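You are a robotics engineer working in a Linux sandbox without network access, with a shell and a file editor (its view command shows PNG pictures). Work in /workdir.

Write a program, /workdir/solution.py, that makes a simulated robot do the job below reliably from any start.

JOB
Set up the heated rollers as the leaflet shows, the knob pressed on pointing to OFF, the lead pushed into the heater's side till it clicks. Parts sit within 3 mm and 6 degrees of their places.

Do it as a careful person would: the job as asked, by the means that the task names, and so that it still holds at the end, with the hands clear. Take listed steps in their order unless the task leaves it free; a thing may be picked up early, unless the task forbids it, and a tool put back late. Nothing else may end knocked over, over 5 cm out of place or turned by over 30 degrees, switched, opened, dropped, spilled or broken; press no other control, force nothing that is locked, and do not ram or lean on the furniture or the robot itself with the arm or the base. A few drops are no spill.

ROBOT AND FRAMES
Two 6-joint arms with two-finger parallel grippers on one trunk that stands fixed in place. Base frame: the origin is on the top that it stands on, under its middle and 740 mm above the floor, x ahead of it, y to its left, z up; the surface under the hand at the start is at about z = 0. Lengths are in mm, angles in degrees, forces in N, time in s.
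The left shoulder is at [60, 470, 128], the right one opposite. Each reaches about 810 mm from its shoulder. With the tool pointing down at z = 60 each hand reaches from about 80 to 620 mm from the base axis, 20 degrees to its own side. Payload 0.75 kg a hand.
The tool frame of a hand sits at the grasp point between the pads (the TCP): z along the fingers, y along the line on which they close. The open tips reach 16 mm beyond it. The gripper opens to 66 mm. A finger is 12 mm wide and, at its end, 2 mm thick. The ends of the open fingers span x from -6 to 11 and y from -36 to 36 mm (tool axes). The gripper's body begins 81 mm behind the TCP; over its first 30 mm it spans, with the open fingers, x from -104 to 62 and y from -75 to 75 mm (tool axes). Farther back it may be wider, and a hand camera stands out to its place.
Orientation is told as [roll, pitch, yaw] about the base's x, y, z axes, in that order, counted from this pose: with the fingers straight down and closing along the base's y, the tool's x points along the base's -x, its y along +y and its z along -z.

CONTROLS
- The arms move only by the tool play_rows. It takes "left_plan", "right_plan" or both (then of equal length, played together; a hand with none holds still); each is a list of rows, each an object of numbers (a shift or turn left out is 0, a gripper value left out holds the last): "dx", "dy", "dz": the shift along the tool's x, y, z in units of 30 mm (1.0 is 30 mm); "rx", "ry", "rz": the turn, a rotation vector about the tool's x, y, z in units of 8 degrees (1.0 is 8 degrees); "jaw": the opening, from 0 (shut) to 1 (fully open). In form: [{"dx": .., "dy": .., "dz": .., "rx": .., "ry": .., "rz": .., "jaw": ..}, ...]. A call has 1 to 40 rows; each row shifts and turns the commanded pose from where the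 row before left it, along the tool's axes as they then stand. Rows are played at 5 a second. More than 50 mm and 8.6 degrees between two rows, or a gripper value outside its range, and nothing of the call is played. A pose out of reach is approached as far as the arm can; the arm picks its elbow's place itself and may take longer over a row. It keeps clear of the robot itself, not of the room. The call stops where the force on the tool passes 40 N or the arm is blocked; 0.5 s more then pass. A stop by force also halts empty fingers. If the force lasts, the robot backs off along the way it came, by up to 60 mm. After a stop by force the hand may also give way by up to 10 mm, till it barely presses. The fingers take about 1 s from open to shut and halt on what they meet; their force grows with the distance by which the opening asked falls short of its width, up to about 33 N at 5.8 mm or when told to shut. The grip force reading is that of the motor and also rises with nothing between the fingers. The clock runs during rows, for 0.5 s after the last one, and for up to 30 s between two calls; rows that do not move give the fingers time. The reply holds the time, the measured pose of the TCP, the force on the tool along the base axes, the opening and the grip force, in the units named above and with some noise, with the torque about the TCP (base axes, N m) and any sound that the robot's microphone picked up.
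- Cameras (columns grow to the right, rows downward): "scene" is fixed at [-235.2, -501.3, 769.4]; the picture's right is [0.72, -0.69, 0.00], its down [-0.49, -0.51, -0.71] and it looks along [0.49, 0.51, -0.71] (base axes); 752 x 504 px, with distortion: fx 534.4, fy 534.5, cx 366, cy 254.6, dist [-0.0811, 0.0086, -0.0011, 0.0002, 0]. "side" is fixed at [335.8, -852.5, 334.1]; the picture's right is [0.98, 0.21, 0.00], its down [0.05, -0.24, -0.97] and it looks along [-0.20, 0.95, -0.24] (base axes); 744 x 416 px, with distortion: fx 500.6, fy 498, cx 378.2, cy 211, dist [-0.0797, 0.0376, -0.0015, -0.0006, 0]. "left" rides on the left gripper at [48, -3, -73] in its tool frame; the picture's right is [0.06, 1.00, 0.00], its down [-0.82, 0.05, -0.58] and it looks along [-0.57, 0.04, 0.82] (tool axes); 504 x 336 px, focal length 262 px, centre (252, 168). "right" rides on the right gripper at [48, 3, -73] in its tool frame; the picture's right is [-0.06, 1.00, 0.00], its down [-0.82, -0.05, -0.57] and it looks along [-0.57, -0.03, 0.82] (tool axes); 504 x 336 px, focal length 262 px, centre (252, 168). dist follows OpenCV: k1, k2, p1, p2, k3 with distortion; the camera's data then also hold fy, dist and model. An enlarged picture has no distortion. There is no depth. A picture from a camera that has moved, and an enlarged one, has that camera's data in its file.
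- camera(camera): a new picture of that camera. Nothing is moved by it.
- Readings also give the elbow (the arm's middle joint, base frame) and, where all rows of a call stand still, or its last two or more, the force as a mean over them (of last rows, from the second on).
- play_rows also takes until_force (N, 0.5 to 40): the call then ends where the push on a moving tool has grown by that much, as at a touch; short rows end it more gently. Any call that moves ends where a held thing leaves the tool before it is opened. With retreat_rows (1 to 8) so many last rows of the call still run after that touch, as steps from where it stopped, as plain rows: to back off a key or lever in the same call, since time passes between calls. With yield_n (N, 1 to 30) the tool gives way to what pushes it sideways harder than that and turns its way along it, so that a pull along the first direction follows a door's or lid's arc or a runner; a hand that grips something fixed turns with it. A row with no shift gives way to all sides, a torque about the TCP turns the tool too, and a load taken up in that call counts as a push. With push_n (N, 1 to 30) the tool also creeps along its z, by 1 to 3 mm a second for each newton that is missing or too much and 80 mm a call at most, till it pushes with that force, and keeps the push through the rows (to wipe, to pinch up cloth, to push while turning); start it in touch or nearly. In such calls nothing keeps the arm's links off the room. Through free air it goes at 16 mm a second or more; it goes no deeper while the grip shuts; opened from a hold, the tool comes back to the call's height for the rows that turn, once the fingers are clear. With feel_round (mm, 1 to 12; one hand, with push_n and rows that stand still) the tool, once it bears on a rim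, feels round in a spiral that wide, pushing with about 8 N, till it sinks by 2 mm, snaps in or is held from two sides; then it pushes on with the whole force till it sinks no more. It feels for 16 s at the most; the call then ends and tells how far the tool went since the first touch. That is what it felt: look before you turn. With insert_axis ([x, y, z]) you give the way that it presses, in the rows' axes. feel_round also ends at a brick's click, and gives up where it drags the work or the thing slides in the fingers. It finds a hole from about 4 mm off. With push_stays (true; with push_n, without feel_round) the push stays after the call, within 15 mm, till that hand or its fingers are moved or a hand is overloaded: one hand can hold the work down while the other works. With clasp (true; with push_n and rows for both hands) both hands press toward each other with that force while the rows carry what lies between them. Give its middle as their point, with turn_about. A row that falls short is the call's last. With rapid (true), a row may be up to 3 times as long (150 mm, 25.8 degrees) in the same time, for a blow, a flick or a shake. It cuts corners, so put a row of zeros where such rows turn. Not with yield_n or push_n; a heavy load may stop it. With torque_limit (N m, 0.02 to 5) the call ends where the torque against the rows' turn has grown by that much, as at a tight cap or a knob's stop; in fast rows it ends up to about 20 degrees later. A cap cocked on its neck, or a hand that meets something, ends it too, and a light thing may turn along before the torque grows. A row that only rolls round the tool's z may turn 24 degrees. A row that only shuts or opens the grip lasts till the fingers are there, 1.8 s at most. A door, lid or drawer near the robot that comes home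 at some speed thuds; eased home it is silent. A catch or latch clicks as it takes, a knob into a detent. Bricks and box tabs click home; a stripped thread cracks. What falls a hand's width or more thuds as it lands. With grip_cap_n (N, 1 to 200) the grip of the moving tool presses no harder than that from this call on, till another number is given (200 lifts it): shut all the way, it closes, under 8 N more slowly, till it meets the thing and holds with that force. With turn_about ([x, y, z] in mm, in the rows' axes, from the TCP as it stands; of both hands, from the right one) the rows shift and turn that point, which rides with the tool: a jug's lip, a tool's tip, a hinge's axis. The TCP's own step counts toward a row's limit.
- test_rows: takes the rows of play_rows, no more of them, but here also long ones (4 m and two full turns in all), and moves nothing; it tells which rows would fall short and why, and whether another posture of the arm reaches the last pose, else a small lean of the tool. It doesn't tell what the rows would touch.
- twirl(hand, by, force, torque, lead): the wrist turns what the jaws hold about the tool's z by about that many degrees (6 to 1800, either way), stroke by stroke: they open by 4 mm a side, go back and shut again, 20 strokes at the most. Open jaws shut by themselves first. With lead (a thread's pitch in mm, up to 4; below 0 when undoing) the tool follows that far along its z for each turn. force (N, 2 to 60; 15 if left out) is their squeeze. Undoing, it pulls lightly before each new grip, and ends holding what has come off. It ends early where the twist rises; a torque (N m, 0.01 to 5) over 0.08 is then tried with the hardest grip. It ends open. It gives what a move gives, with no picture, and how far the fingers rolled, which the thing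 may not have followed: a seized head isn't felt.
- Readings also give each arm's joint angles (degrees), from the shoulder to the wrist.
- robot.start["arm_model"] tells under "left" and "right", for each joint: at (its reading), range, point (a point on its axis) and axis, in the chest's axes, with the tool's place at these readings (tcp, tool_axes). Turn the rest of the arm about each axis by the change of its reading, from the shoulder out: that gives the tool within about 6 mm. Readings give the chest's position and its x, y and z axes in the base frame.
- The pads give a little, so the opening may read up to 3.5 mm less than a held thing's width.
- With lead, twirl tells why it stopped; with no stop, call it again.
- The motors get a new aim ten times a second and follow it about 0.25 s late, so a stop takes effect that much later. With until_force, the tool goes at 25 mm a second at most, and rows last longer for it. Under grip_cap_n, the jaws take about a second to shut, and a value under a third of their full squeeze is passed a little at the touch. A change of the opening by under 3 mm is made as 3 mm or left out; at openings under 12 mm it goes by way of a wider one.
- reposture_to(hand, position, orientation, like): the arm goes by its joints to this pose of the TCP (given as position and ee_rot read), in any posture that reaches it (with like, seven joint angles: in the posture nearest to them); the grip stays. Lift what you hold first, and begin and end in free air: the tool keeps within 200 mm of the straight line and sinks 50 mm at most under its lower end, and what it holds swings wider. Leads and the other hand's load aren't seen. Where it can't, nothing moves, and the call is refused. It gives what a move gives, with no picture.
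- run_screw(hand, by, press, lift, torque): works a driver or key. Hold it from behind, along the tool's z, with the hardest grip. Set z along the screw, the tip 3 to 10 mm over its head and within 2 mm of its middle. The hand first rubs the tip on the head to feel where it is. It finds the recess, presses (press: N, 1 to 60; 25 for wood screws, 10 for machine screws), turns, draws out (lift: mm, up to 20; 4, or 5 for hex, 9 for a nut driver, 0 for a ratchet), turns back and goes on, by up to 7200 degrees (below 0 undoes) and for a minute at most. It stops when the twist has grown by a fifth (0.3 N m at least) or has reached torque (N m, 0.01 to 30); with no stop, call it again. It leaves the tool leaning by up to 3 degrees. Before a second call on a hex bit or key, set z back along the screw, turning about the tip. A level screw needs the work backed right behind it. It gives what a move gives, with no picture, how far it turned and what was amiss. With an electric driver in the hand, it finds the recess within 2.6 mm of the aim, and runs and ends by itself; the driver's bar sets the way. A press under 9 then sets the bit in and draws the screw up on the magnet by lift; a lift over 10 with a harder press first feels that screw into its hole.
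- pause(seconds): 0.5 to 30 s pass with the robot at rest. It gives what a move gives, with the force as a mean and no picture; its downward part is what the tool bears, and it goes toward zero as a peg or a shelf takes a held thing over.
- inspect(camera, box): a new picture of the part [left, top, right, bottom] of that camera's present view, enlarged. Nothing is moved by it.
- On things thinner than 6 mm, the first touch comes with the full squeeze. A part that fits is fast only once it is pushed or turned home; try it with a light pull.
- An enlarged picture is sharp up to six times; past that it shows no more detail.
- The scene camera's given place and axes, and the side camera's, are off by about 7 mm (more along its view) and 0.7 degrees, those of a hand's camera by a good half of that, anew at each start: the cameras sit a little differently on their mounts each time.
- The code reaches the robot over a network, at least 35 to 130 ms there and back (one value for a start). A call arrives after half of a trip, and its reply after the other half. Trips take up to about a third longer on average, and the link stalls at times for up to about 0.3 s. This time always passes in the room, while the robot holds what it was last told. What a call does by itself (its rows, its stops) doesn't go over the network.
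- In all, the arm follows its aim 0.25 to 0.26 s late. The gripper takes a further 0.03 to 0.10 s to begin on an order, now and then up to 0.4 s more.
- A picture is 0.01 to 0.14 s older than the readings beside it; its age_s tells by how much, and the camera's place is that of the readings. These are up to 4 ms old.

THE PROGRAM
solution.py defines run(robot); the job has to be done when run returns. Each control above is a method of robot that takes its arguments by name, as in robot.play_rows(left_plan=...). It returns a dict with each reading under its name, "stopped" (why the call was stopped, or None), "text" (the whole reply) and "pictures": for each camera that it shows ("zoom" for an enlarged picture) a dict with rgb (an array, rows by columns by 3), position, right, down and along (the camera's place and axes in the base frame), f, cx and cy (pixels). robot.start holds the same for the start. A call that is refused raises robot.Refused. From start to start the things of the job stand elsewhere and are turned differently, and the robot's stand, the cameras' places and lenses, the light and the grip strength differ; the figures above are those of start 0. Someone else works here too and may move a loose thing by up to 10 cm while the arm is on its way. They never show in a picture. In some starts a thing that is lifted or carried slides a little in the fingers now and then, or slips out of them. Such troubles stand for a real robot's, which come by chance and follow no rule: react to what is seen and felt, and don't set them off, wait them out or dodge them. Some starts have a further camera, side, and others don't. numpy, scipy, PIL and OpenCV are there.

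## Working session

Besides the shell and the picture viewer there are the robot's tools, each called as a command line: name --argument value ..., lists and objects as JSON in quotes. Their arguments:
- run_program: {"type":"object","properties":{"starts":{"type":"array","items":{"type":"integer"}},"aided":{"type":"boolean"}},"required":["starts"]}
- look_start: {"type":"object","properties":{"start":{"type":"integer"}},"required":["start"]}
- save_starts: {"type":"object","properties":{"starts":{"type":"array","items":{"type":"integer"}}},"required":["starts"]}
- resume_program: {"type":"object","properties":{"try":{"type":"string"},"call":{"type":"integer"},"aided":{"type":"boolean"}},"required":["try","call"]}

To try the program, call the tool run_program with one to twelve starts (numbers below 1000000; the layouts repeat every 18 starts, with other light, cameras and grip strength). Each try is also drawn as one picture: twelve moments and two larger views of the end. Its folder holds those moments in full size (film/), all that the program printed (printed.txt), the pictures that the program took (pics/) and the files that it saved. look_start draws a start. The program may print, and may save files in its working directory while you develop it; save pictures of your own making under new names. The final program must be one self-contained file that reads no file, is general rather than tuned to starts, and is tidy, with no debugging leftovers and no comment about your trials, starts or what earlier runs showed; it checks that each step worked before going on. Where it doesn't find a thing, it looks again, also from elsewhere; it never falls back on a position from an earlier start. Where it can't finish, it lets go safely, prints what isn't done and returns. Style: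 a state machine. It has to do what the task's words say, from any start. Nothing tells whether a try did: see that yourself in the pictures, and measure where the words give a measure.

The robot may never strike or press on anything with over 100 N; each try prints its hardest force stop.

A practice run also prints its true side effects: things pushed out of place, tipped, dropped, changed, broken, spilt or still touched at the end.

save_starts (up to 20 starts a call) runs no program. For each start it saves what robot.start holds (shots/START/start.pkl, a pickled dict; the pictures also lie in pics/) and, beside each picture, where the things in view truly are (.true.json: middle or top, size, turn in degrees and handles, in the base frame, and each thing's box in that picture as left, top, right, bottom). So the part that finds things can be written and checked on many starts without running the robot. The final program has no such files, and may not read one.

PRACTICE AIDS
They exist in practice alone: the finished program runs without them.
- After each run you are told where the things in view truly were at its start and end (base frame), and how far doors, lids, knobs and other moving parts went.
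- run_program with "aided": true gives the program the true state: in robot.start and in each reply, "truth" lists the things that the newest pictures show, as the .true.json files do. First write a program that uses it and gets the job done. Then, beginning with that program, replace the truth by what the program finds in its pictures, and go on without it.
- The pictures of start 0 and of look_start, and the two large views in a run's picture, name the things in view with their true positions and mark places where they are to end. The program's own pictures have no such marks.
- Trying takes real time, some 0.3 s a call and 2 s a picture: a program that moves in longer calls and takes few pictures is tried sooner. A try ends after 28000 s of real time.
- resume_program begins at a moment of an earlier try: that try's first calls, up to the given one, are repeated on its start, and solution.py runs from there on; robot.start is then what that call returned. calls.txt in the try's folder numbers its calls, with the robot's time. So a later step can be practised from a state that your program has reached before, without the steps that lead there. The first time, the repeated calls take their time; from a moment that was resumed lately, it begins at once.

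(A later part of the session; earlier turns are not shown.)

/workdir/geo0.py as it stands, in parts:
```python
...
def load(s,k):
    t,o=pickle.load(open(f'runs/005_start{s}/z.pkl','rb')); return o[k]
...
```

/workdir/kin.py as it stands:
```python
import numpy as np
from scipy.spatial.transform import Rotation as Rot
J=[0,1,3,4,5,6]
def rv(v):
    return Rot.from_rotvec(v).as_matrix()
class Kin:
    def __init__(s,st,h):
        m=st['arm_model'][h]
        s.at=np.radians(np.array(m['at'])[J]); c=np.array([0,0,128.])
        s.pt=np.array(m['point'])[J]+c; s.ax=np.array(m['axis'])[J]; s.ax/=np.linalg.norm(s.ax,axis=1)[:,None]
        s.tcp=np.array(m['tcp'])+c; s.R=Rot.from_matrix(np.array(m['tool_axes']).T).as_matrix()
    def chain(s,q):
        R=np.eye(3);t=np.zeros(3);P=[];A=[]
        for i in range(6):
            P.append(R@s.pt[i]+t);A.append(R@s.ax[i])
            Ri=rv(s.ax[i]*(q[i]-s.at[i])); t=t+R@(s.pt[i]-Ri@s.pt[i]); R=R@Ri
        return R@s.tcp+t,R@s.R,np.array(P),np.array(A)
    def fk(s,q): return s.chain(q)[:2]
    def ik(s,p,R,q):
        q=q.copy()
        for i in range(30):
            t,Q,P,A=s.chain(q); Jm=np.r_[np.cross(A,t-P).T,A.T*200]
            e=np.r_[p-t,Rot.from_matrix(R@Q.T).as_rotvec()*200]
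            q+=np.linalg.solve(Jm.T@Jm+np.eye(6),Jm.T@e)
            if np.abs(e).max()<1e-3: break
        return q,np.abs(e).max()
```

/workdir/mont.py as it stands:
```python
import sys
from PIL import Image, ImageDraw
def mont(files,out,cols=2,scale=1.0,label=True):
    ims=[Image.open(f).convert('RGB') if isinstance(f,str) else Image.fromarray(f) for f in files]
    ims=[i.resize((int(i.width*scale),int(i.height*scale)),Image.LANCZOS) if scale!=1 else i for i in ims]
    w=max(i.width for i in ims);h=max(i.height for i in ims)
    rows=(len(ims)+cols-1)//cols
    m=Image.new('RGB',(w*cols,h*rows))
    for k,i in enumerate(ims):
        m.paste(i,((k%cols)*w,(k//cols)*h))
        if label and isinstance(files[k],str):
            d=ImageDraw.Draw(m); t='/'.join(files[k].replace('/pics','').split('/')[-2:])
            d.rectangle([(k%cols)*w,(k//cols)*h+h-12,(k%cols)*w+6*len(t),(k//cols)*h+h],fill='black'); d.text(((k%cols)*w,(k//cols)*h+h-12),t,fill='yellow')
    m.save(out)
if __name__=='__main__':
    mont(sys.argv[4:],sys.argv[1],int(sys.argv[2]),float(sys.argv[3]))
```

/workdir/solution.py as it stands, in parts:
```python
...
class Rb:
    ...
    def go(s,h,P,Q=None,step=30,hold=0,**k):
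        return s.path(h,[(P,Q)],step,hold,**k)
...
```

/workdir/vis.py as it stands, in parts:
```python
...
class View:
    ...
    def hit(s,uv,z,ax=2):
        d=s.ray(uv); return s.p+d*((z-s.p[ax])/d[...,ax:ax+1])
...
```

View /workdir/v/m.png

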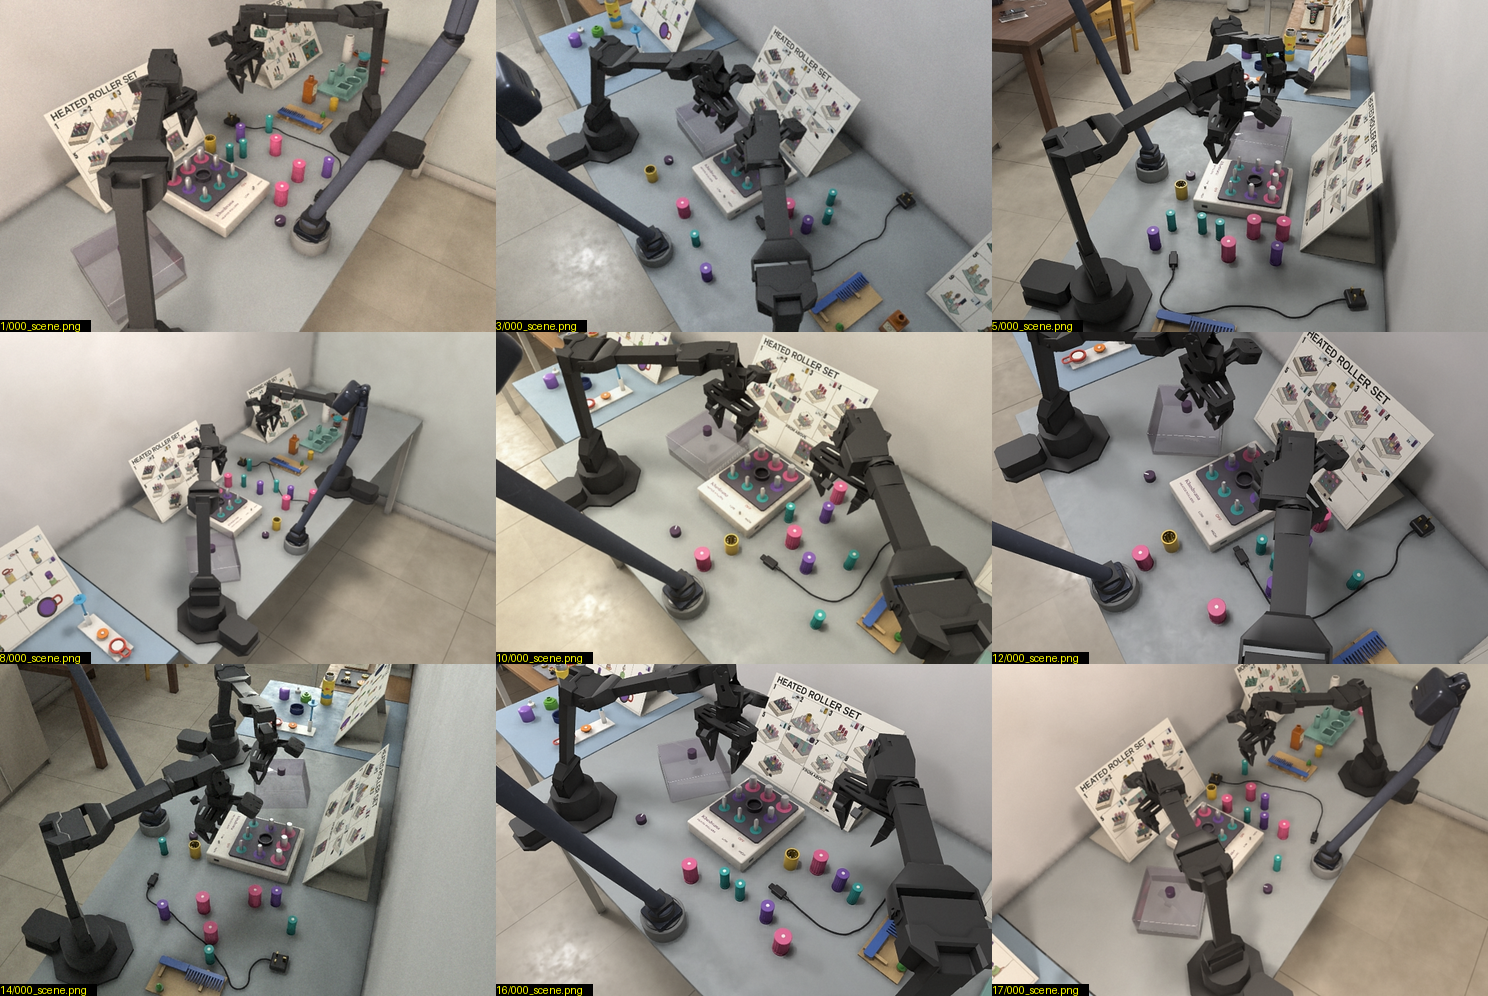

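```bash
cd /workdir && cat > t1.py <<'E'
import pickle,numpy as np
from mont import mont
st,L=pickle.load(open('runs/006_start4/log.pkl','rb'))
P=[(t,list(r['pictures'].values())[0]) for t,n,k,r,c in L if r.get('pictures')]
print([t for t,p in P])
st,L=pickle.load(open('runs/007_start7/log.pkl','rb'))
Q=[(t,list(r['pictures'].values())[0]) for t,n,k,r,c in L if r.get('pictures')]
mont([P[i][1]['rgb'] for i in (0,4,9,14,25,33)]+[q[1]['rgb'] for q in Q[:3]],'v/m.png',3)
print({k:v for k,v in P[0][1].items() if k!='rgb'})
print([ (k,v) for k,v in L[0][3].items() if k not in('truth',)])
E
python3 t1.py; cat an4.py
```

```text
['cal', 'cal', 'cal', 'cal', 'cal', 'cal', 'cal', 'cal', 'cal', 'cal', 'cal', 'cal', 'cal', 'cal', 'cal', 'cal', 'cal', 'cal', 'cal', 'cal', 'cal', 'cal', 'cal', 'cal', 'cal', 'cal', 'cal', 'cal', 'cal', 'cal', 'cal', 'cal', 'cal', 'cal', 'cal', 'cal', 'cal', 'cal', 'cal', 'cal', 'cal', 'cal', 'cal', 'cal', 'cal', 'cal', 'cal', 'cal']
{'position': array([273.5, -51. , 237.4]), 'right': array([-0.8565,  0.5162,  0.0014]), 'down': array([0.4224, 0.6991, 0.5768]), 'along': array([ 0.2967,  0.4947, -0.8168]), 'f': 261.7, 'cx': 252.0, 'cy': 168.0, 'age_s': 0.053}
[('stopped', None), ('text', "time: 2.4\nleft_position: [252.3, 328.7, 250.8]\nleft_ee_rot: [0.1, 0.3, -0.3]\nleft_wrist_force: [2.6, -4.1, 2.8]\nleft_torque: [-0.07, -0.2, 0.0]\nleft_finger_gap: 65.9\nleft_finger_force: 0.1\nleft_joint angles: [36.2, -22.4, 0.0, 108.2, 0.1, 94.6, 35.9]\nleft_elbow: [12.0, 505.0, 427.9]\nright_position: [376.3, -235.4, 231.6]\nright_ee_rot: [-0.6, 0.6, 0.2]\nright_wrist_force: [0.7, 0.9, 0.5]\nright_torque: [0.03, 0.05, -0.01]\nright_finger_gap: 65.9\nright_finger_force: 0.1\nright_joint angles: [36.6, 7.3, 0.0, 80.2, -0.1, 93.4, 36.3]\nright_elbow: [137.9, -411.9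, 418.0]\nleft joints allow a turn about the tool's z of: [210.0, -140.0]\nchest position: [0.0, 0.0, 127.9]\nchest axes: [[1.0, 0.0, 0.0], [0.0, 1.0, 0.0], [0.0, 0.0, 1.0]]"), ('time', 2.4), ('left_position', [252.3, 328.7, 250.8]), ('left_ee_rot', [0.1, 0.3, -0.3]), ('left_wrist_force', [2.6, -4.1, 2.8]), ('left_torque', [-0.07, -0.2, 0.0]), ('left_finger_gap', 65.9), ('left_finger_force', 0.1), ('left_joint angles', [36.2, -22.4, 0.0, 108.2, 0.1, 94.6, 35.9]), ('left_elbow', [12.0, 505.0, 427.9]), ('right_position', [376.3, -235.4, 231.6]), ('right_ee_rot', [-0.6, 0.6, 0.2]), ('right_wrist_force', [0.7, 0.9, 0.5]), ('right_torque', [0.03, 0.05, -0.01]), ('right_finger_gap', 65.9), ('right_finger_force', 0.1), ('right_joint angles', [36.6, 7.3, 0.0, 80.2, -0.1, 93.4, 36.3]), ('right_elbow', [137.9, -411.9, 418.0]), ("left joints allow a turn about the tool's z of", [210.0, -140.0]), ('chest position', [0.0, 0.0, 127.9]), ('chest axes', [[1.0, 0.0, 0.0], [0.0, 1.0, 0.0], [0.0, 0.0, 1.0]]), ('pictures', {})]
import pickle,numpy as np,sys
from exp_base import *
from kin import *
from vis import View
from scipy.optimize import least_squares
np.set_printoptions(precision=3,suppress=True,linewidth=200)
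st,L=pickle.load(open('runs/006_start4/log.pkl','rb'))
K={h:Kin(st,h) for h in('left','right')}
PO=pickle.load(open('v/poses.pkl','rb'))[6:]
def feats(K,q):
    t,Q,P,A=K.chain(q); g=np.array([0,0,-1.])
    ms=[(1,0.8,(P[1]+P[2])/2),(2,0.35,(P[2]+P[3])/2),(3,0.4,(P[3]+P[4])/2),(4,0.12,P[4]+Q[:,2]*45),(5,0.75,P[4]+Q[:,2]*110-Q[:,0]*10)]
    tau=np.array([sum(m*9.81e-3*np.cross(c-P[j],g)@A[j] for l,m,c in ms if l>=j) for j in range(6)])
    return t,Q,P,A,tau
D={'left':[],'right':[]};i=0;qq={};sg={};C=[]
for tag,n,k,r,cmd in L:
    if n=='play_rows':
        h='left' if 'left_plan' in k else 'right'
        t,Q=np.array(r[h+'_position']),rot_of(r[h+'_ee_rot'])
        q,_=K[h].ik(t,Q,np.radians(np.array(r[h+'_joint angles'])[J])); sg[h]=np.clip(np.degrees(q-qq.get(h,q)),-1,1); qq[h]=q
        if h=='right':
            qc,_=K[h].ik(*cmd[h],q); t,Q,P,A,tau=feats(K[h],q)
            tr=np.cross(A,t-P)@r[h+'_wrist_force']/1000+A@r[h+'_torque']
            C.append((np.degrees(qc-q),tau,tr,sg[h],tag))
    if n in('camera','inspect'):
        v=View(list(r['pictures'].values())[0]); _,p,R=PO[i]; i+=1
        Rc=np.array({'right':[[-0.0589, -0.8164, -0.5745], [0.9983, -0.049, -0.0328], [-0.0014, -0.5754, 0.8178]],'left':[[0.0588, -0.8175, -0.573], [0.9983, 0.049, 0.0326], [0.0014, -0.5739, 0.8189]]}[h])
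        if n=='camera': D[h].append((q,sg[h],Q.T@(v.p-t),Q.T@v.R,p,R))
for h in D:
    pc=np.mean([d[2] for d in D[h]],0);Rc=Rot.from_matrix([d[3] for d in D[h]]).mean().as_matrix(); print(pc,np.std([d[2] for d in D[h]],0),Rot.from_matrix(Rc).as_rotvec(degrees=True))
    for name,pr in(('off',[3]*6+[1e-4]*18),('+flex',[3]*6+[1]*6+[1e-4]*12),('+lash',[3]*6+[1]*12+[1e-4]*6),('+gain',[3]*6+[1]*18)):
        pr=np.r_[pr,[4]*3,[.5]*3]
        def f(x):
            o=[]
            for q,s,_,_,p,R in D[h]:
                t,Q=K[h].fk(q+np.radians(x[:6]+x[6:12]*feats(K[h],q)[4]+x[12:18]*s+x[18:24]*(q-D[h][0][0])))
                o+=[p-t-Q@(pc+x[24:27]),Rot.from_matrix(R@(Q@rv(np.radians(x[27:]))@Rc).T).as_rotvec()*200]
            return np.r_[np.ravel(o),.2*x/pr]
        s=least_squares(f,np.zeros(30),x_scale=pr,max_nfev=6); print(h,name,s.fun[:-30].reshape(-1,6).std(0))
        if name in('+flex','+gain'): print(s.x.reshape(-1,6))
E=np.array([c[0] for c in C]);T=np.array([c[1] for c in C]);F=np.array([c[2] for c in C]);S=np.array([c[3] for c in C]);cal=np.array([c[4]=='cal' for c in C])
for j in range(6):
    A=np.c_[T[:,j],F[:,j],np.ones(len(T))]; x=np.linalg.lstsq(A,E[:,j],rcond=None)[0]; r=E[:,j]-A@x
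    print(j,x,r[cal].std().round(3),r[~cal].std().round(3),(F[cal,j]*S[cal,j]).round(2))
```

View /workdir/v/m.png

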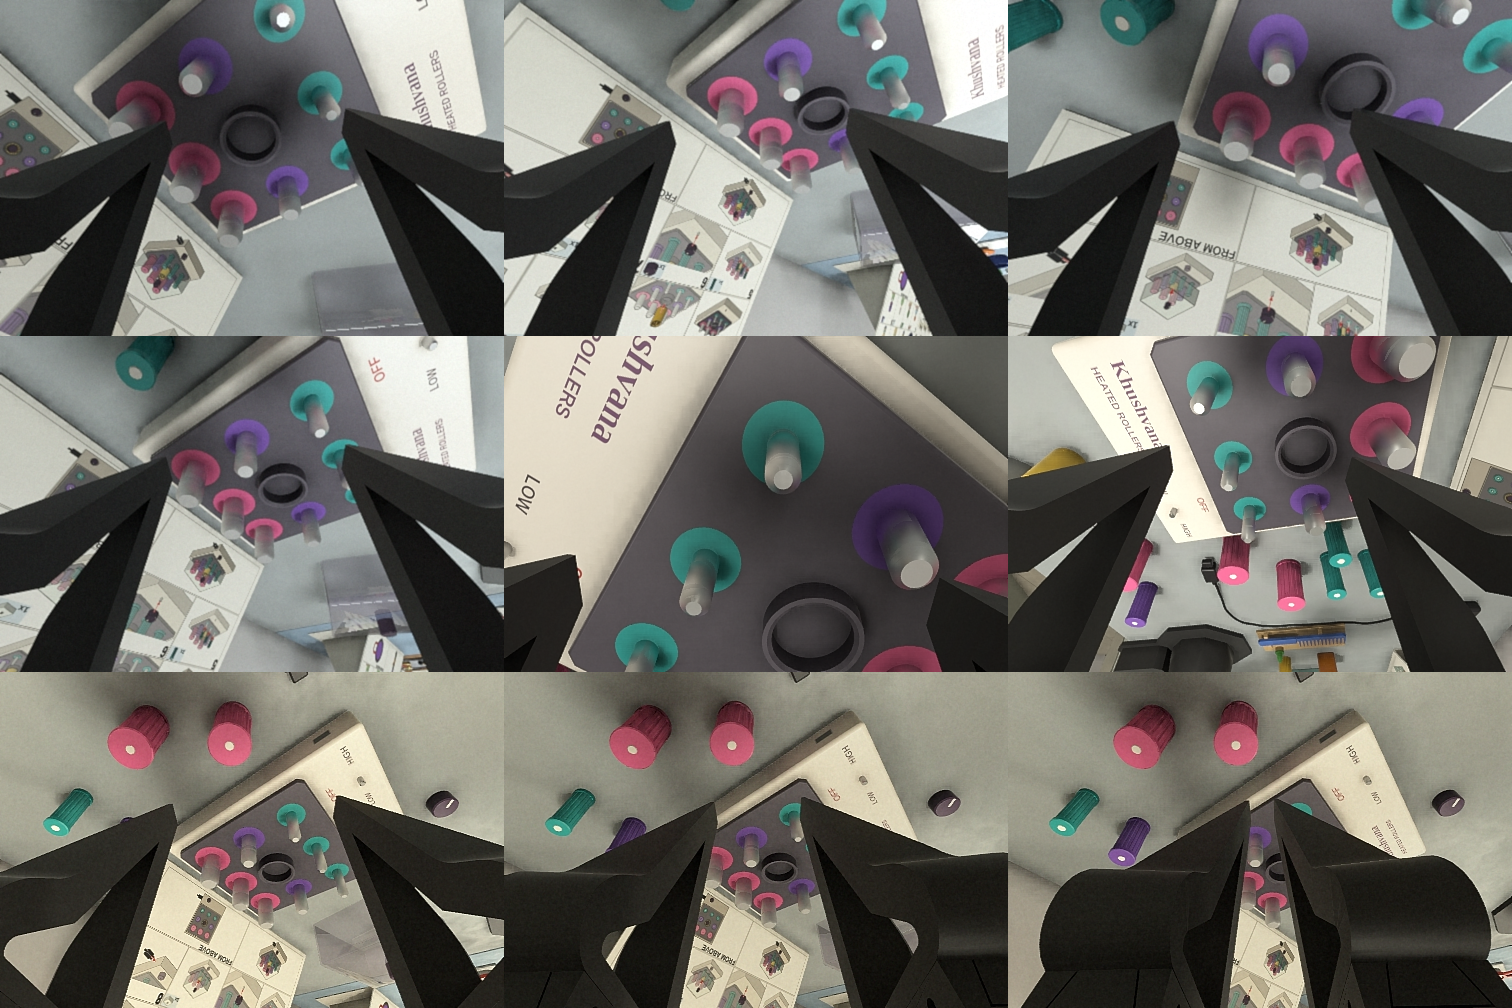

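```bash
cd /workdir
cat > src/a_base.py <<'E'
"""Sets up the heated roller set in the leaflet's order: pin cup, large, medium and small
rollers, knob, cover, lead.

The heater's known shape is the measuring rule: both arms are calibrated on it, and every part
is measured with the hand's camera before it is gripped, while it is held and after it is let
go. Poses are 4 x 4 matrices in the frame in which the heater is first found. Lengths are in
mm, angles in radians.
"""
from collections import namedtuple
from itertools import permutations

import cv2
import numpy as np
from scipy.spatial.transform import Rotation

DEG = np.pi / 180
AHEAD, LEFT, UP = np.eye(3)


# ---------------------------------------------------------------- poses, singly or in arrays

def rot(vector):
    vector = np.array(vector, float)
    return Rotation.from_rotvec(vector.reshape(-1, 3)).as_matrix().reshape(vector.shape + (3,))


def pose(position=(0, 0, 0), axes=np.eye(3)):
    result = np.zeros(np.broadcast_shapes(np.shape(position)[:-1], np.shape(axes)[:-2]) + (4, 4))
    result[..., :3, :3], result[..., :3, 3], result[..., 3, 3] = axes, position, 1
    return result


def turn(axis, angle):
    return pose(axes=rot(np.multiply.outer(angle, axis)))


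def flat(x, y, z=0.0, yaw=0.0):
    return pose((x, y, z)) @ turn(UP, yaw)


def twist(vector):
    return pose(vector[..., :3], rot(vector[..., 3:]))


def untwist(frame):
    angles = Rotation.from_matrix(frame[..., :3, :3].reshape(-1, 3, 3)).as_rotvec()
    return np.concatenate([frame[..., :3, 3], angles.reshape(frame.shape[:-2] + (3,))], -1)


def inverse(frame):
    return np.linalg.inv(frame)


def apply(frame, points):
    return np.asarray(points, float) @ frame[..., :3, :3].swapaxes(-1, -2) + frame[..., None, :3, 3]


def shifted(frame, by):
    return pose(by) @ frame


def at_height(frame, z):
    return shifted(frame, np.multiply.outer(z - frame[..., 2, 3], UP))


def yaw_of(frame):
    return np.arctan2(frame[..., 1, 0], frame[..., 0, 0])


def lean_of(frame):
    return np.arccos(np.clip(frame[..., 2, 2], -1, 1))


def wrap(angle, period=2 * np.pi):
    return (angle + period / 2) % period - period / 2


def length(vector):
    return np.linalg.norm(vector, axis=-1)


def leeway(mm, degrees):
    """How far a pose may be off, along and about its three axes."""
    return np.maximum(np.r_[np.ones(3) * mm, np.ones(3) * degrees * DEG], 1e-5)


def pointing(yaw, tilt):
    """A tool with its fingers down and closing level, the tips leaning toward the heading yaw."""
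    return turn(UP, yaw) @ turn(LEFT, np.pi - tilt)


E
cat > src/c_view.py <<'E'
# ---------------------------------------------------------------- measuring in pictures

# support: the share of the visible outline that was found; seen: the visible share of it.
Fit = namedtuple("Fit", "frame information support seen count")


def channels(rgb):
    """Colour measures, scaled so that a step of 0.25 in any of them is a clear edge."""
    r, g, b = np.moveaxis(rgb, -1, 0)
    total = r + g + b + 30
    light, mauve = np.log(total), ((r + b) / 2 - g) / total
    return np.stack([4 * (r - g) / total, 5 * (b - g) / total, 4 * (g - r) / total,
                     4 * ((r + g) / 2 - b) / total, 12 * mauve - 0.3 * light,
                     25 * mauve - light, -light, 1.5 * light], -1)


class View:
    """A picture with its camera's pose and a mask of the pixels that are known to be hidden."""

    def __init__(self, picture, frame):
        self.image = cv2.GaussianBlur(picture["rgb"].astype(np.float32), (0, 0), 0.6)
        self.focal = picture["f"]
        self.centre = np.array([picture["cx"], picture["cy"]]) - 0.5
        self.frame = frame
        self.hidden = np.ones(self.image.shape[:2], np.uint8)
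        self.hidden[3:-3, 3:-3] = 0

    def project(self, points):
        local = apply(inverse(self.frame), points)
        return local[..., :2] / np.maximum(local[..., 2:], 8) * self.focal + self.centre

    def sample(self, pixels):
        return cv2.remap(self.image, pixels.astype(np.float32), None, cv2.INTER_LINEAR,
                         borderMode=cv2.BORDER_REPLICATE)

    def mask(self, bodies):
        """The hidden pixels if these convex bodies stand in the way as well."""
        hidden = self.hidden.copy()
        for points in bodies:
            paint(hidden, self.project(points))
        return hidden


def paint(mask, pixels):
    cv2.fillConvexPoly(mask, cv2.convexHull(np.round(pixels).astype(np.int32)), 1)


def is_clear(mask, pixels):
    index = np.clip(np.round(pixels).astype(int), 0, np.array(mask.shape[::-1]) - 1)
    return mask[index[..., 1], index[..., 0]] == 0


def outline(view, model, frame, hidden):
    """Points on the model's visible edges, their outward normals in the picture, their channels,
    and the share of the edges that nothing but the model itself hides."""
    own, rows = np.zeros_like(hidden), []
    for shape in model:
        pixels = view.project(apply(frame, shape.points))
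        if shape.channel is not None:
            ring = cv2.convexHull(pixels.astype(np.float32), returnPoints=False).ravel()
            ring = np.r_[ring, ring[0]]
            sides = np.diff(pixels[ring], axis=0)
            along = np.r_[0, np.cumsum(length(sides))]
            count = int(np.clip(along[-1] / 3, 12, 400))
            place = np.interp((np.arange(count) + 0.5) / count * along[-1], along, np.arange(len(ring)))
            side = np.minimum(place.astype(int), len(sides) - 1)
            first, last = shape.points[ring[side]], shape.points[ring[side + 1]]
            points = first + (place - side)[:, None] * (last - first)
            normals = sides[side, ::-1] * (1, -1) / (length(sides[side])[:, None] + 1e-9)
            free = is_clear(own, view.project(apply(frame, points)))
            rows.append(np.c_[points, normals, np.full(count, shape.channel)][free])
        paint(own, pixels)
    rows = np.concatenate(rows)
    free = is_clear(hidden, view.project(apply(frame, rows[:, :3])))
    return rows[free, :3], rows[free, 3:5], rows[free, 5].astype(int), free.sum() / max(len(free), 1)


def find_edges(view, pixels, normals, channel, reach):
    """The strongest fall of each channel along each normal, and whether it is a clear edge."""
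    half = 4
    offsets = np.arange(-2 * reach - half, 2 * reach + half + 1) / 2
    colours = view.sample(pixels[:, None] + offsets[:, None] * normals[:, None])
    row = np.arange(len(pixels))
    level = channels(colours)[row, :, channel]
    fall = (level[:, :-2 * half] - level[:, 2 * half:]
            + level[:, 2:2 - 2 * half] - level[:, 2 * half - 2:-2]) / 2
    best = np.argmax(fall * (1 - 0.4 * (offsets[half:-half] / reach) ** 2), 1)
    across = colours[row[:, None], best[:, None] + np.arange(2 * half + 1)]
    across = across - across[:, -1:]
    inside = (across * across[:, :1]).sum(-1) / ((across[:, :1] ** 2).sum(-1) + 1e-6)
    shift = offsets[best] + (np.clip(inside, 0, 1).sum(1) - 0.5) / 2
    return pixels + shift[:, None] * normals, fall[row, best] > 0.2


def fit(view, model, frame, spread, reaches=(6, 4, 2, 2), pivot=None, screens=()):
    """Moves a model onto its edges in the view, by about spread along and about pivot's axes."""
    pivot = frame if pivot is None else pivot
    rest, hidden = inverse(pivot) @ frame, view.mask(screens)
    change, nudges = np.zeros(6), np.r_[np.zeros((1, 6)), np.eye(6) * 1e-4]
    for reach in reaches:
        now = pivot @ twist(change) @ rest
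        points, normals, channel, seen = outline(view, model, now, hidden)
        if len(points) < 8:
            return Fit(frame, np.zeros((6, 6)), 0.0, 0.0, 0)
        edges, clear = find_edges(view, view.project(apply(now, points)), normals, channel, reach)
        clear &= is_clear(hidden, edges)
        for _ in range(4):
            trials = view.project(apply(pivot @ twist(change + nudges) @ rest, points))
            miss = ((trials - edges) * normals).sum(-1)
            slope, miss = (miss[1:] - miss[0]) / 1e-4, miss[0]
            weighted = slope * clear / (1 + (miss / (0.4 * reach)) ** 2) ** 2
            information = weighted @ slope.T
            change -= np.linalg.solve(information + np.diag(spread ** -2.0),
                                      weighted @ miss + change / spread ** 2)
    found = clear & (abs(miss) < 1)
    return Fit(pivot @ twist(change) @ rest, information, found.mean(), seen, int(found.sum()))


E
cat > src/b_shapes.py <<'E'
# ---------------------------------------------------------------- shapes of the things

PINK, PURPLE, TEAL, YELLOW, MAUVE, TINT, DARK, LIGHT = range(8)

# A convex shape, as its corner points, whose inside stands out in one colour channel. A model is
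# a list of shapes, each hiding those after it; a shape without a channel does nothing else.
Shape = namedtuple("Shape", "points channel")


def lathe(profile, centre=(0, 0), sides=48):
    angle = np.arange(sides) * 2 * np.pi / sides
    return np.concatenate([np.c_[centre[0] + r * np.cos(angle), centre[1] + r * np.sin(angle),
                                 np.full(sides, z)] for r, z in profile])


def block(low, high, rounding=0.0):
    low, high = np.array(low, float) + rounding, np.array(high, float) - rounding
    corners = np.array(list(np.ndindex(2, 2, 2)))
    bulge = rounding * corners[1:] / length(corners[1:])[:, None]
    return np.unique(np.concatenate([np.where(c, high, low) + (2 * c - 1) * bulge for c in corners]), axis=0)


# The heater's frame: origin under its middle, x toward the large posts.
BODY_HALF, BODY_TOP, TRAY_TOP, POST_TOP = (130, 102), 44, 52, 92
TRAY = (28, 0)
SPINDLE = (-107, -50)
INLET = (-95, -102, 24)
POSTS = {PINK: [(86, 58), (86, 0), (86, -58)], PURPLE: [(28, 58), (28, -58)],
         TEAL: [(-30, 58), (-30, 0), (-30, -58)]}
DISC_RADIUS = {PINK: 22.2, PURPLE: 18.6, TEAL: 15.6}
POST_RADIUS = {PINK: 11.2, PURPLE: 8.7, TEAL: 6.2}


def heater_model():
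    posts = [(colour, POST_RADIUS[colour], place) for colour in POSTS for place in POSTS[colour]]
    tray = [(TRAY[0] + sx * a, sy * b, 50.7) for sx in (-1, 1) for sy in (-1, 1)
            for a, b in ((89.7, 83), (83, 89.7))]
    return ([Shape(lathe([(r - 3.05, POST_TOP)], place, 24), LIGHT) for _, r, place in posts]
            + [Shape(lathe([(r + 1.5, TRAY_TOP), (r + 1.5, POST_TOP)], place, 12), None) for _, r, place in posts]
            + [Shape(lathe([(25, TRAY_TOP), (25, 66)], TRAY, 12), None)]
            + [Shape(lathe([(DISC_RADIUS[colour], TRAY_TOP + 0.2)], place), colour) for colour, _, place in posts]
            + [Shape(np.array(tray), DARK)])


HEATER = heater_model()


E
cat > build.sh <<'E'
#!/bin/bash
# build.sh [dev]: src/*.py -> solution.py (lib.py is always the plain build)
cd /workdir; cat src/[a-z]_*.py > lib.py
if [ -n "$1" ]; then cat lib.py "$@" > solution.py; else cp lib.py solution.py; fi
E
chmod +x build.sh; cat src/[a-z]_*.py > lib.py
cat > dv.py <<'E'
import pickle, numpy as np, cv2, sys
from lib import *
from mont import mont
np.set_printoptions(precision=2,suppress=True,linewidth=200)
def draw(v,items,scale=2,crop=None,gain=1.0,mask=False):
    im=np.clip(v.image*gain,0,255).astype(np.uint8)
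    if mask:
        e=cv2.morphologyEx(v.hidden,cv2.MORPH_GRADIENT,np.ones((2,2),np.uint8))>0; im[e]=(0,120,255)
    im=cv2.resize(im,None,fx=scale,fy=scale,interpolation=cv2.INTER_CUBIC)
    for it in items:
        model,frame=it[:2]
        pts,n,ch,_=outline(v,model,frame,v.mask(it[2] if len(it)>2 else ()))
        if not len(pts): continue
        px=v.project(apply(frame,pts)); e,ok=find_edges(v,px,n,ch,2); ok&=length(e-px)<1
        for u,o in zip(px,ok):
            x,y=np.round((u+.5)*scale-.5).astype(int); im[y:y+1+(scale>1),x:x+1+(scale>1)]=(0,255,0) if o else (255,0,0)
    if crop: im=im[crop[1]*scale:crop[3]*scale,crop[0]*scale:crop[2]*scale]
    return im
def read_pose(r,h): return pose(r[h+'_position'],Rotation.from_euler('xyz',r[h+'_ee_rot'],degrees=True).as_matrix()@np.diag([-1.,1,-1]))
def cam_pose(p): return pose(p['position'],Rotation.from_matrix(np.c_[p['right'],p['down'],p['along']]).as_matrix())
E
cat > t2.py <<'E'
from dv import *
import vis
ims=[]
for s in (0,3,9):
    st=pickle.load(open(f'shots/{s}/start.pkl','rb'))
    for h in('left','right'):
        p=st['pictures'][h]; m=inverse(read_pose(st,h))@cam_pose(p); v=View(p,m); print(untwist(m)*[1,1,1,57.3,57.3,57.3])
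        F=[Shape(np.array([(x,sg*(33+t),z) for z,xs,T in((16,(-6,6),2),(-30,(-24,24),22)) for x in xs for t in(0,T)],float),DARK) for sg in(-1,1)]
        ims.append(draw(v,[(F,np.eye(4))],2,(70,90,430,260),1.8))
print(st['arm_model']['left']['point'])
mont(ims,'v/m.png',2)
st=pickle.load(open(f'shots/0/start.pkl','rb')); v=vis.View(st['pictures']['scene'])
print(v.hit(np.array([(265,345),(258,315),(150,190),(35,62),(10,0)]),0,1))
E
python3 t2.py
```

```text
[ 48.75  -2.93 -73.44 -28.17 -26.47  83.68]
[ 47.88   3.36 -72.65 -26.86 -28.55  90.3 ]
[ 47.5   -2.32 -73.21 -28.15 -26.51  83.56]
[ 47.83   2.15 -72.82 -27.05 -28.61  90.11]
[ 48.36  -2.55 -73.73 -28.11 -26.42  83.6 ]
[ 47.65   3.08 -72.55 -26.93 -28.55  90.17]
[[60.0, 470.0, -48.0], [60.0, 470.0, 0.0], [60.0, 470.0, 0.0], [149.9, 354.4, 268.6], [271.9, 197.5, 291.0], [332.9, 119.1, 302.2], [331.7, 120.3, 197.5]]
[[   7.31    0.     24.06]
 [   6.93    0.    105.02]
 [ -85.85   -0.    404.19]
 [-139.48    0.    567.92]
 [-137.4     0.    617.01]]
```

View /workdir/v/m.png

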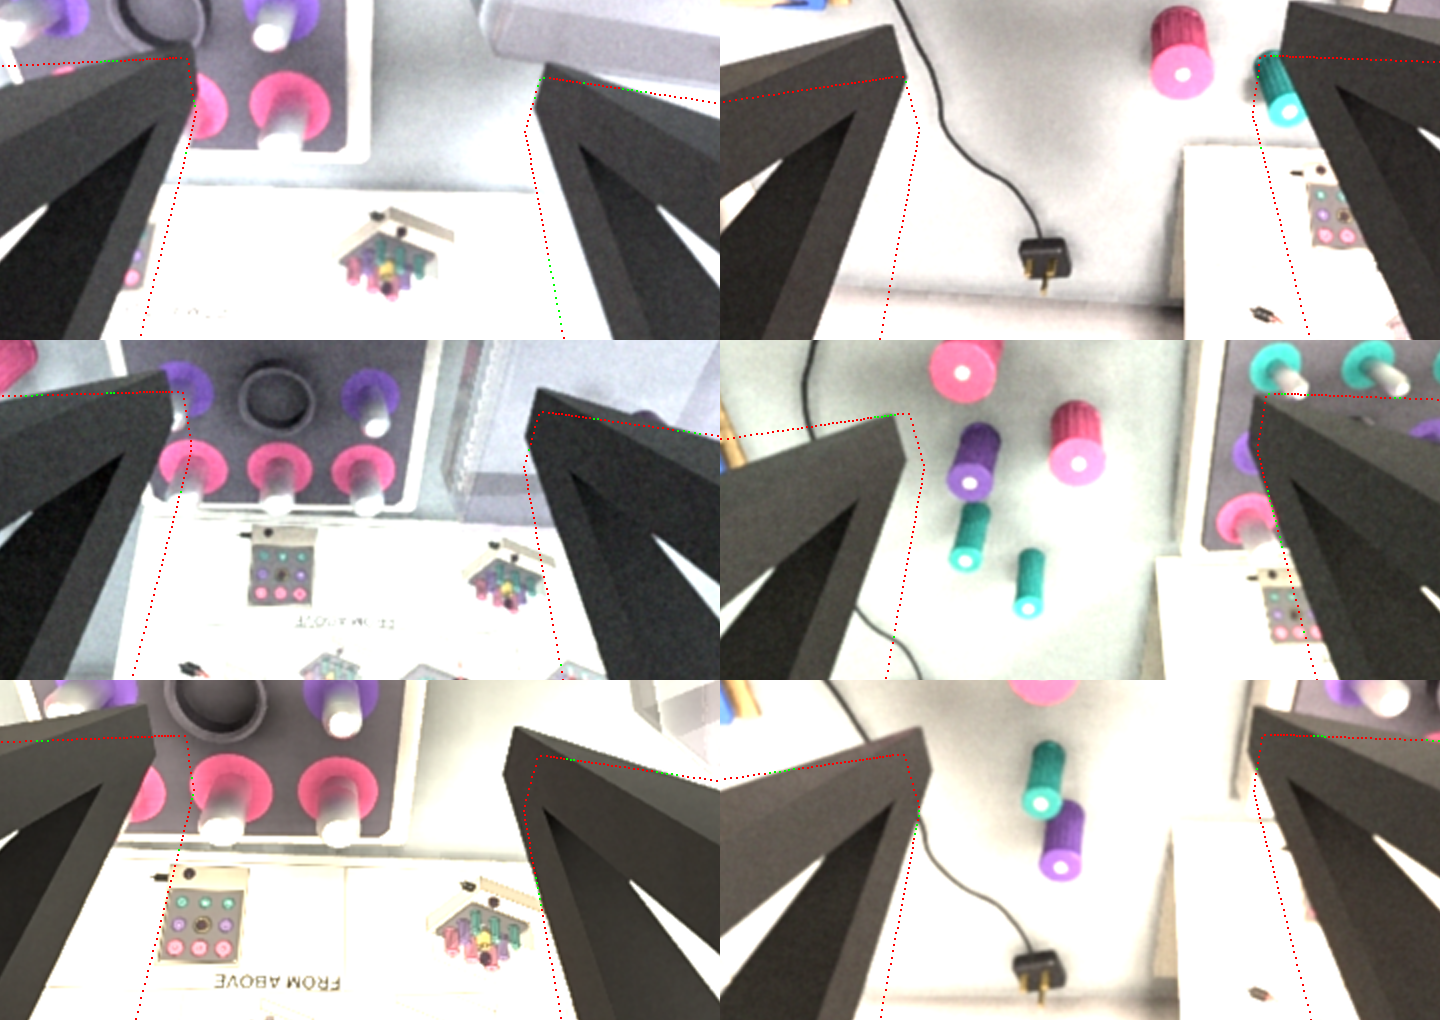

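```bash
cd /workdir && cat > t3.py <<'E'
from dv import *
V=[]
MP={'left':(48,-2.7,-73.3),'right':(47.7,2.7,-72.8)}
def add(p,r,h,gap):
    m=inverse(read_pose(r,h))@cam_pose(p); m[:3,3]=MP[h]; v=View(p,m); v.gap=gap; v.hidden[250:]=1; v.hidden[:,:int(150-gap)]=1; v.hidden[:,-int(150-gap):]=1; v.h=h;V.append(v)
for s in range(18):
    st=pickle.load(open(f'shots/{s}/start.pkl','rb'))
    for h in('left','right'): add(st['pictures'][h],st,h,66)
def model(x,gap):
    P=np.array([(x[0],0,16),(x[1],0,16),(x[1],x[2],16),(x[0],x[2],16),(-24,x[3],-40),(29,x[4],-40),(-24,x[4],-40),(29,x[3],-40)])+(0,gap/2+x[5],0)
    return [Shape(P*(1,sg,1),DARK) for sg in(-1,1)]
x=np.array([-3.5,8.5,2,3,24,0.]); sp=leeway(4,.4)
for it in range(5):
    A=np.zeros((6,6));b=np.zeros(6);C=[]
    for v in V:
        f=fit(v,model(x,v.gap),np.eye(4),sp,(35,20,12,8,4,3),pivot=v.frame); v.f=f
        ch=untwist(inverse(v.frame)@f.frame@v.frame); C.append(np.r_[ch*[1,1,1,57.3,57.3,57.3],f.support])
        pts,n,c,_=outline(v,model(x,v.gap),f.frame,v.hidden); px=v.project(apply(f.frame,pts)); e,ok=find_edges(v,px,n,c,5); e=e[ok]
        def res(z):
            F=v.frame@twist(z[6:])@inverse(v.frame); o=[]
            for s in model(z[:6],v.gap):
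                u=v.project(apply(F,s.points)); u=u[cv2.convexHull(u.astype(np.float32),returnPoints=False).ravel()]; d=np.roll(u,-1,0)-u; N=d[:,::-1]*(1,-1)/length(d)[:,None]
                o.append(((e[:,None]-u)*N).sum(-1).max(1))
            return np.min(o,0)
        z=np.r_[x,ch]; r=res(z); J=np.array([(res(z+d*1e-4)-r)/1e-4 for d in np.eye(12)]); w=1/(1+(r/1.5)**2)**2
        H=J*w@J.T+np.diag(np.r_[np.zeros(6),sp**-2]); g=J*w@r+np.r_[np.zeros(6),ch/sp**2]
        K=H[:6,6:]@np.linalg.inv(H[6:,6:]); A+=H[:6,:6]-K@H[6:,:6]; b+=g[:6]-K@g[6:]
    x-=np.linalg.solve(A+np.eye(6)*.1,b); C=np.array(C); print(x,C.mean(0),C.std(0))
print(C[::2].mean(0),C[1::2].mean(0),np.sort(C[:,6]))
st,L=pickle.load(open('runs/007_start7/log.pkl','rb'));ims=[]
for t,n,k,r,c in L:
    if n=='camera':
        add(r['pictures']['right'],last,'right',last['right_finger_gap']); v=V[-1]
        f=fit(v,model(x,v.gap),V[15].f.frame,sp,(8,4,3,2),pivot=v.frame); print(v.gap,untwist(inverse(v.frame)@f.frame@v.frame)*[1,1,1,57.3,57.3,57.3],f.support,C[15])
        v.hidden[3:-3,3:-3]=0
        ims.append(draw(v,[(model(x,v.gap),V[15].f.frame)],2,(0,90,504,336),1.5))
    if 'time' in r:last=r
mont(ims,'v/m.png',1)
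E
python3 t3.py
```

```text
[-3.28  9.3   5.08  5.54 12.69  2.16] [ 0.78  3.07 -8.58 -0.5  -0.05 -0.03  0.33] [2.32 2.69 5.41 0.17 0.25 0.63 0.04]
[-0.84 11.53  5.49  7.09 10.95  1.74] [ 0.58  3.49 -0.41  0.28 -0.01  0.04  0.64] [2.56 2.81 4.57 0.35 0.2  0.34 0.07]
[ 1.58 13.42  5.06  8.37 15.08  1.12] [ 0.61  4.67  0.89  0.26 -0.02  0.04  0.8 ] [2.86 2.04 4.82 0.3  0.31 0.34 0.07]
[ 2.19 13.37  4.41  8.7  14.06  0.33] [ 0.62  4.94  2.    0.02 -0.04  0.05  0.81] [2.94 4.23 6.38 0.27 0.39 0.3  0.09]
[ 3.14 13.68  3.9   9.19 14.55 -0.13] [ 0.62  4.86  0.74  0.01 -0.06  0.05  0.81] [2.95 3.91 5.97 0.29 0.41 0.31 0.11]
[ 1.23  5.73 -0.4  -0.   -0.39  0.16  0.86] [ 0.01  3.98  1.88  0.03  0.27 -0.06  0.77] [0.25 0.61 0.66 0.66 0.77 0.77 0.78 0.79 0.79 0.84 0.84 0.84 0.84 0.84 0.85 0.85 0.85 0.85 0.85 0.86 0.86 0.86 0.86 0.86 0.87 0.87 0.87 0.87 0.87 0.87 0.87 0.88 0.88 0.88 0.88 0.88]
65.9 [ 0.87  6.63 11.27 -0.87  0.02  0.12] 0.8914285714285715 [ 0.89  6.75 11.62 -0.75 -0.    0.06  0.77]
35.0 [ 1.2   4.66 12.6  -1.92 -0.06  0.11] 0.783625730994152 [ 0.89  6.75 11.62 -0.75 -0.    0.06  0.77]
9.9 [ 1.15  3.44 10.72 -2.72  0.1  -0.22] 0.5247524752475248 [ 0.89  6.75 11.62 -0.75 -0.    0.06  0.77]
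```

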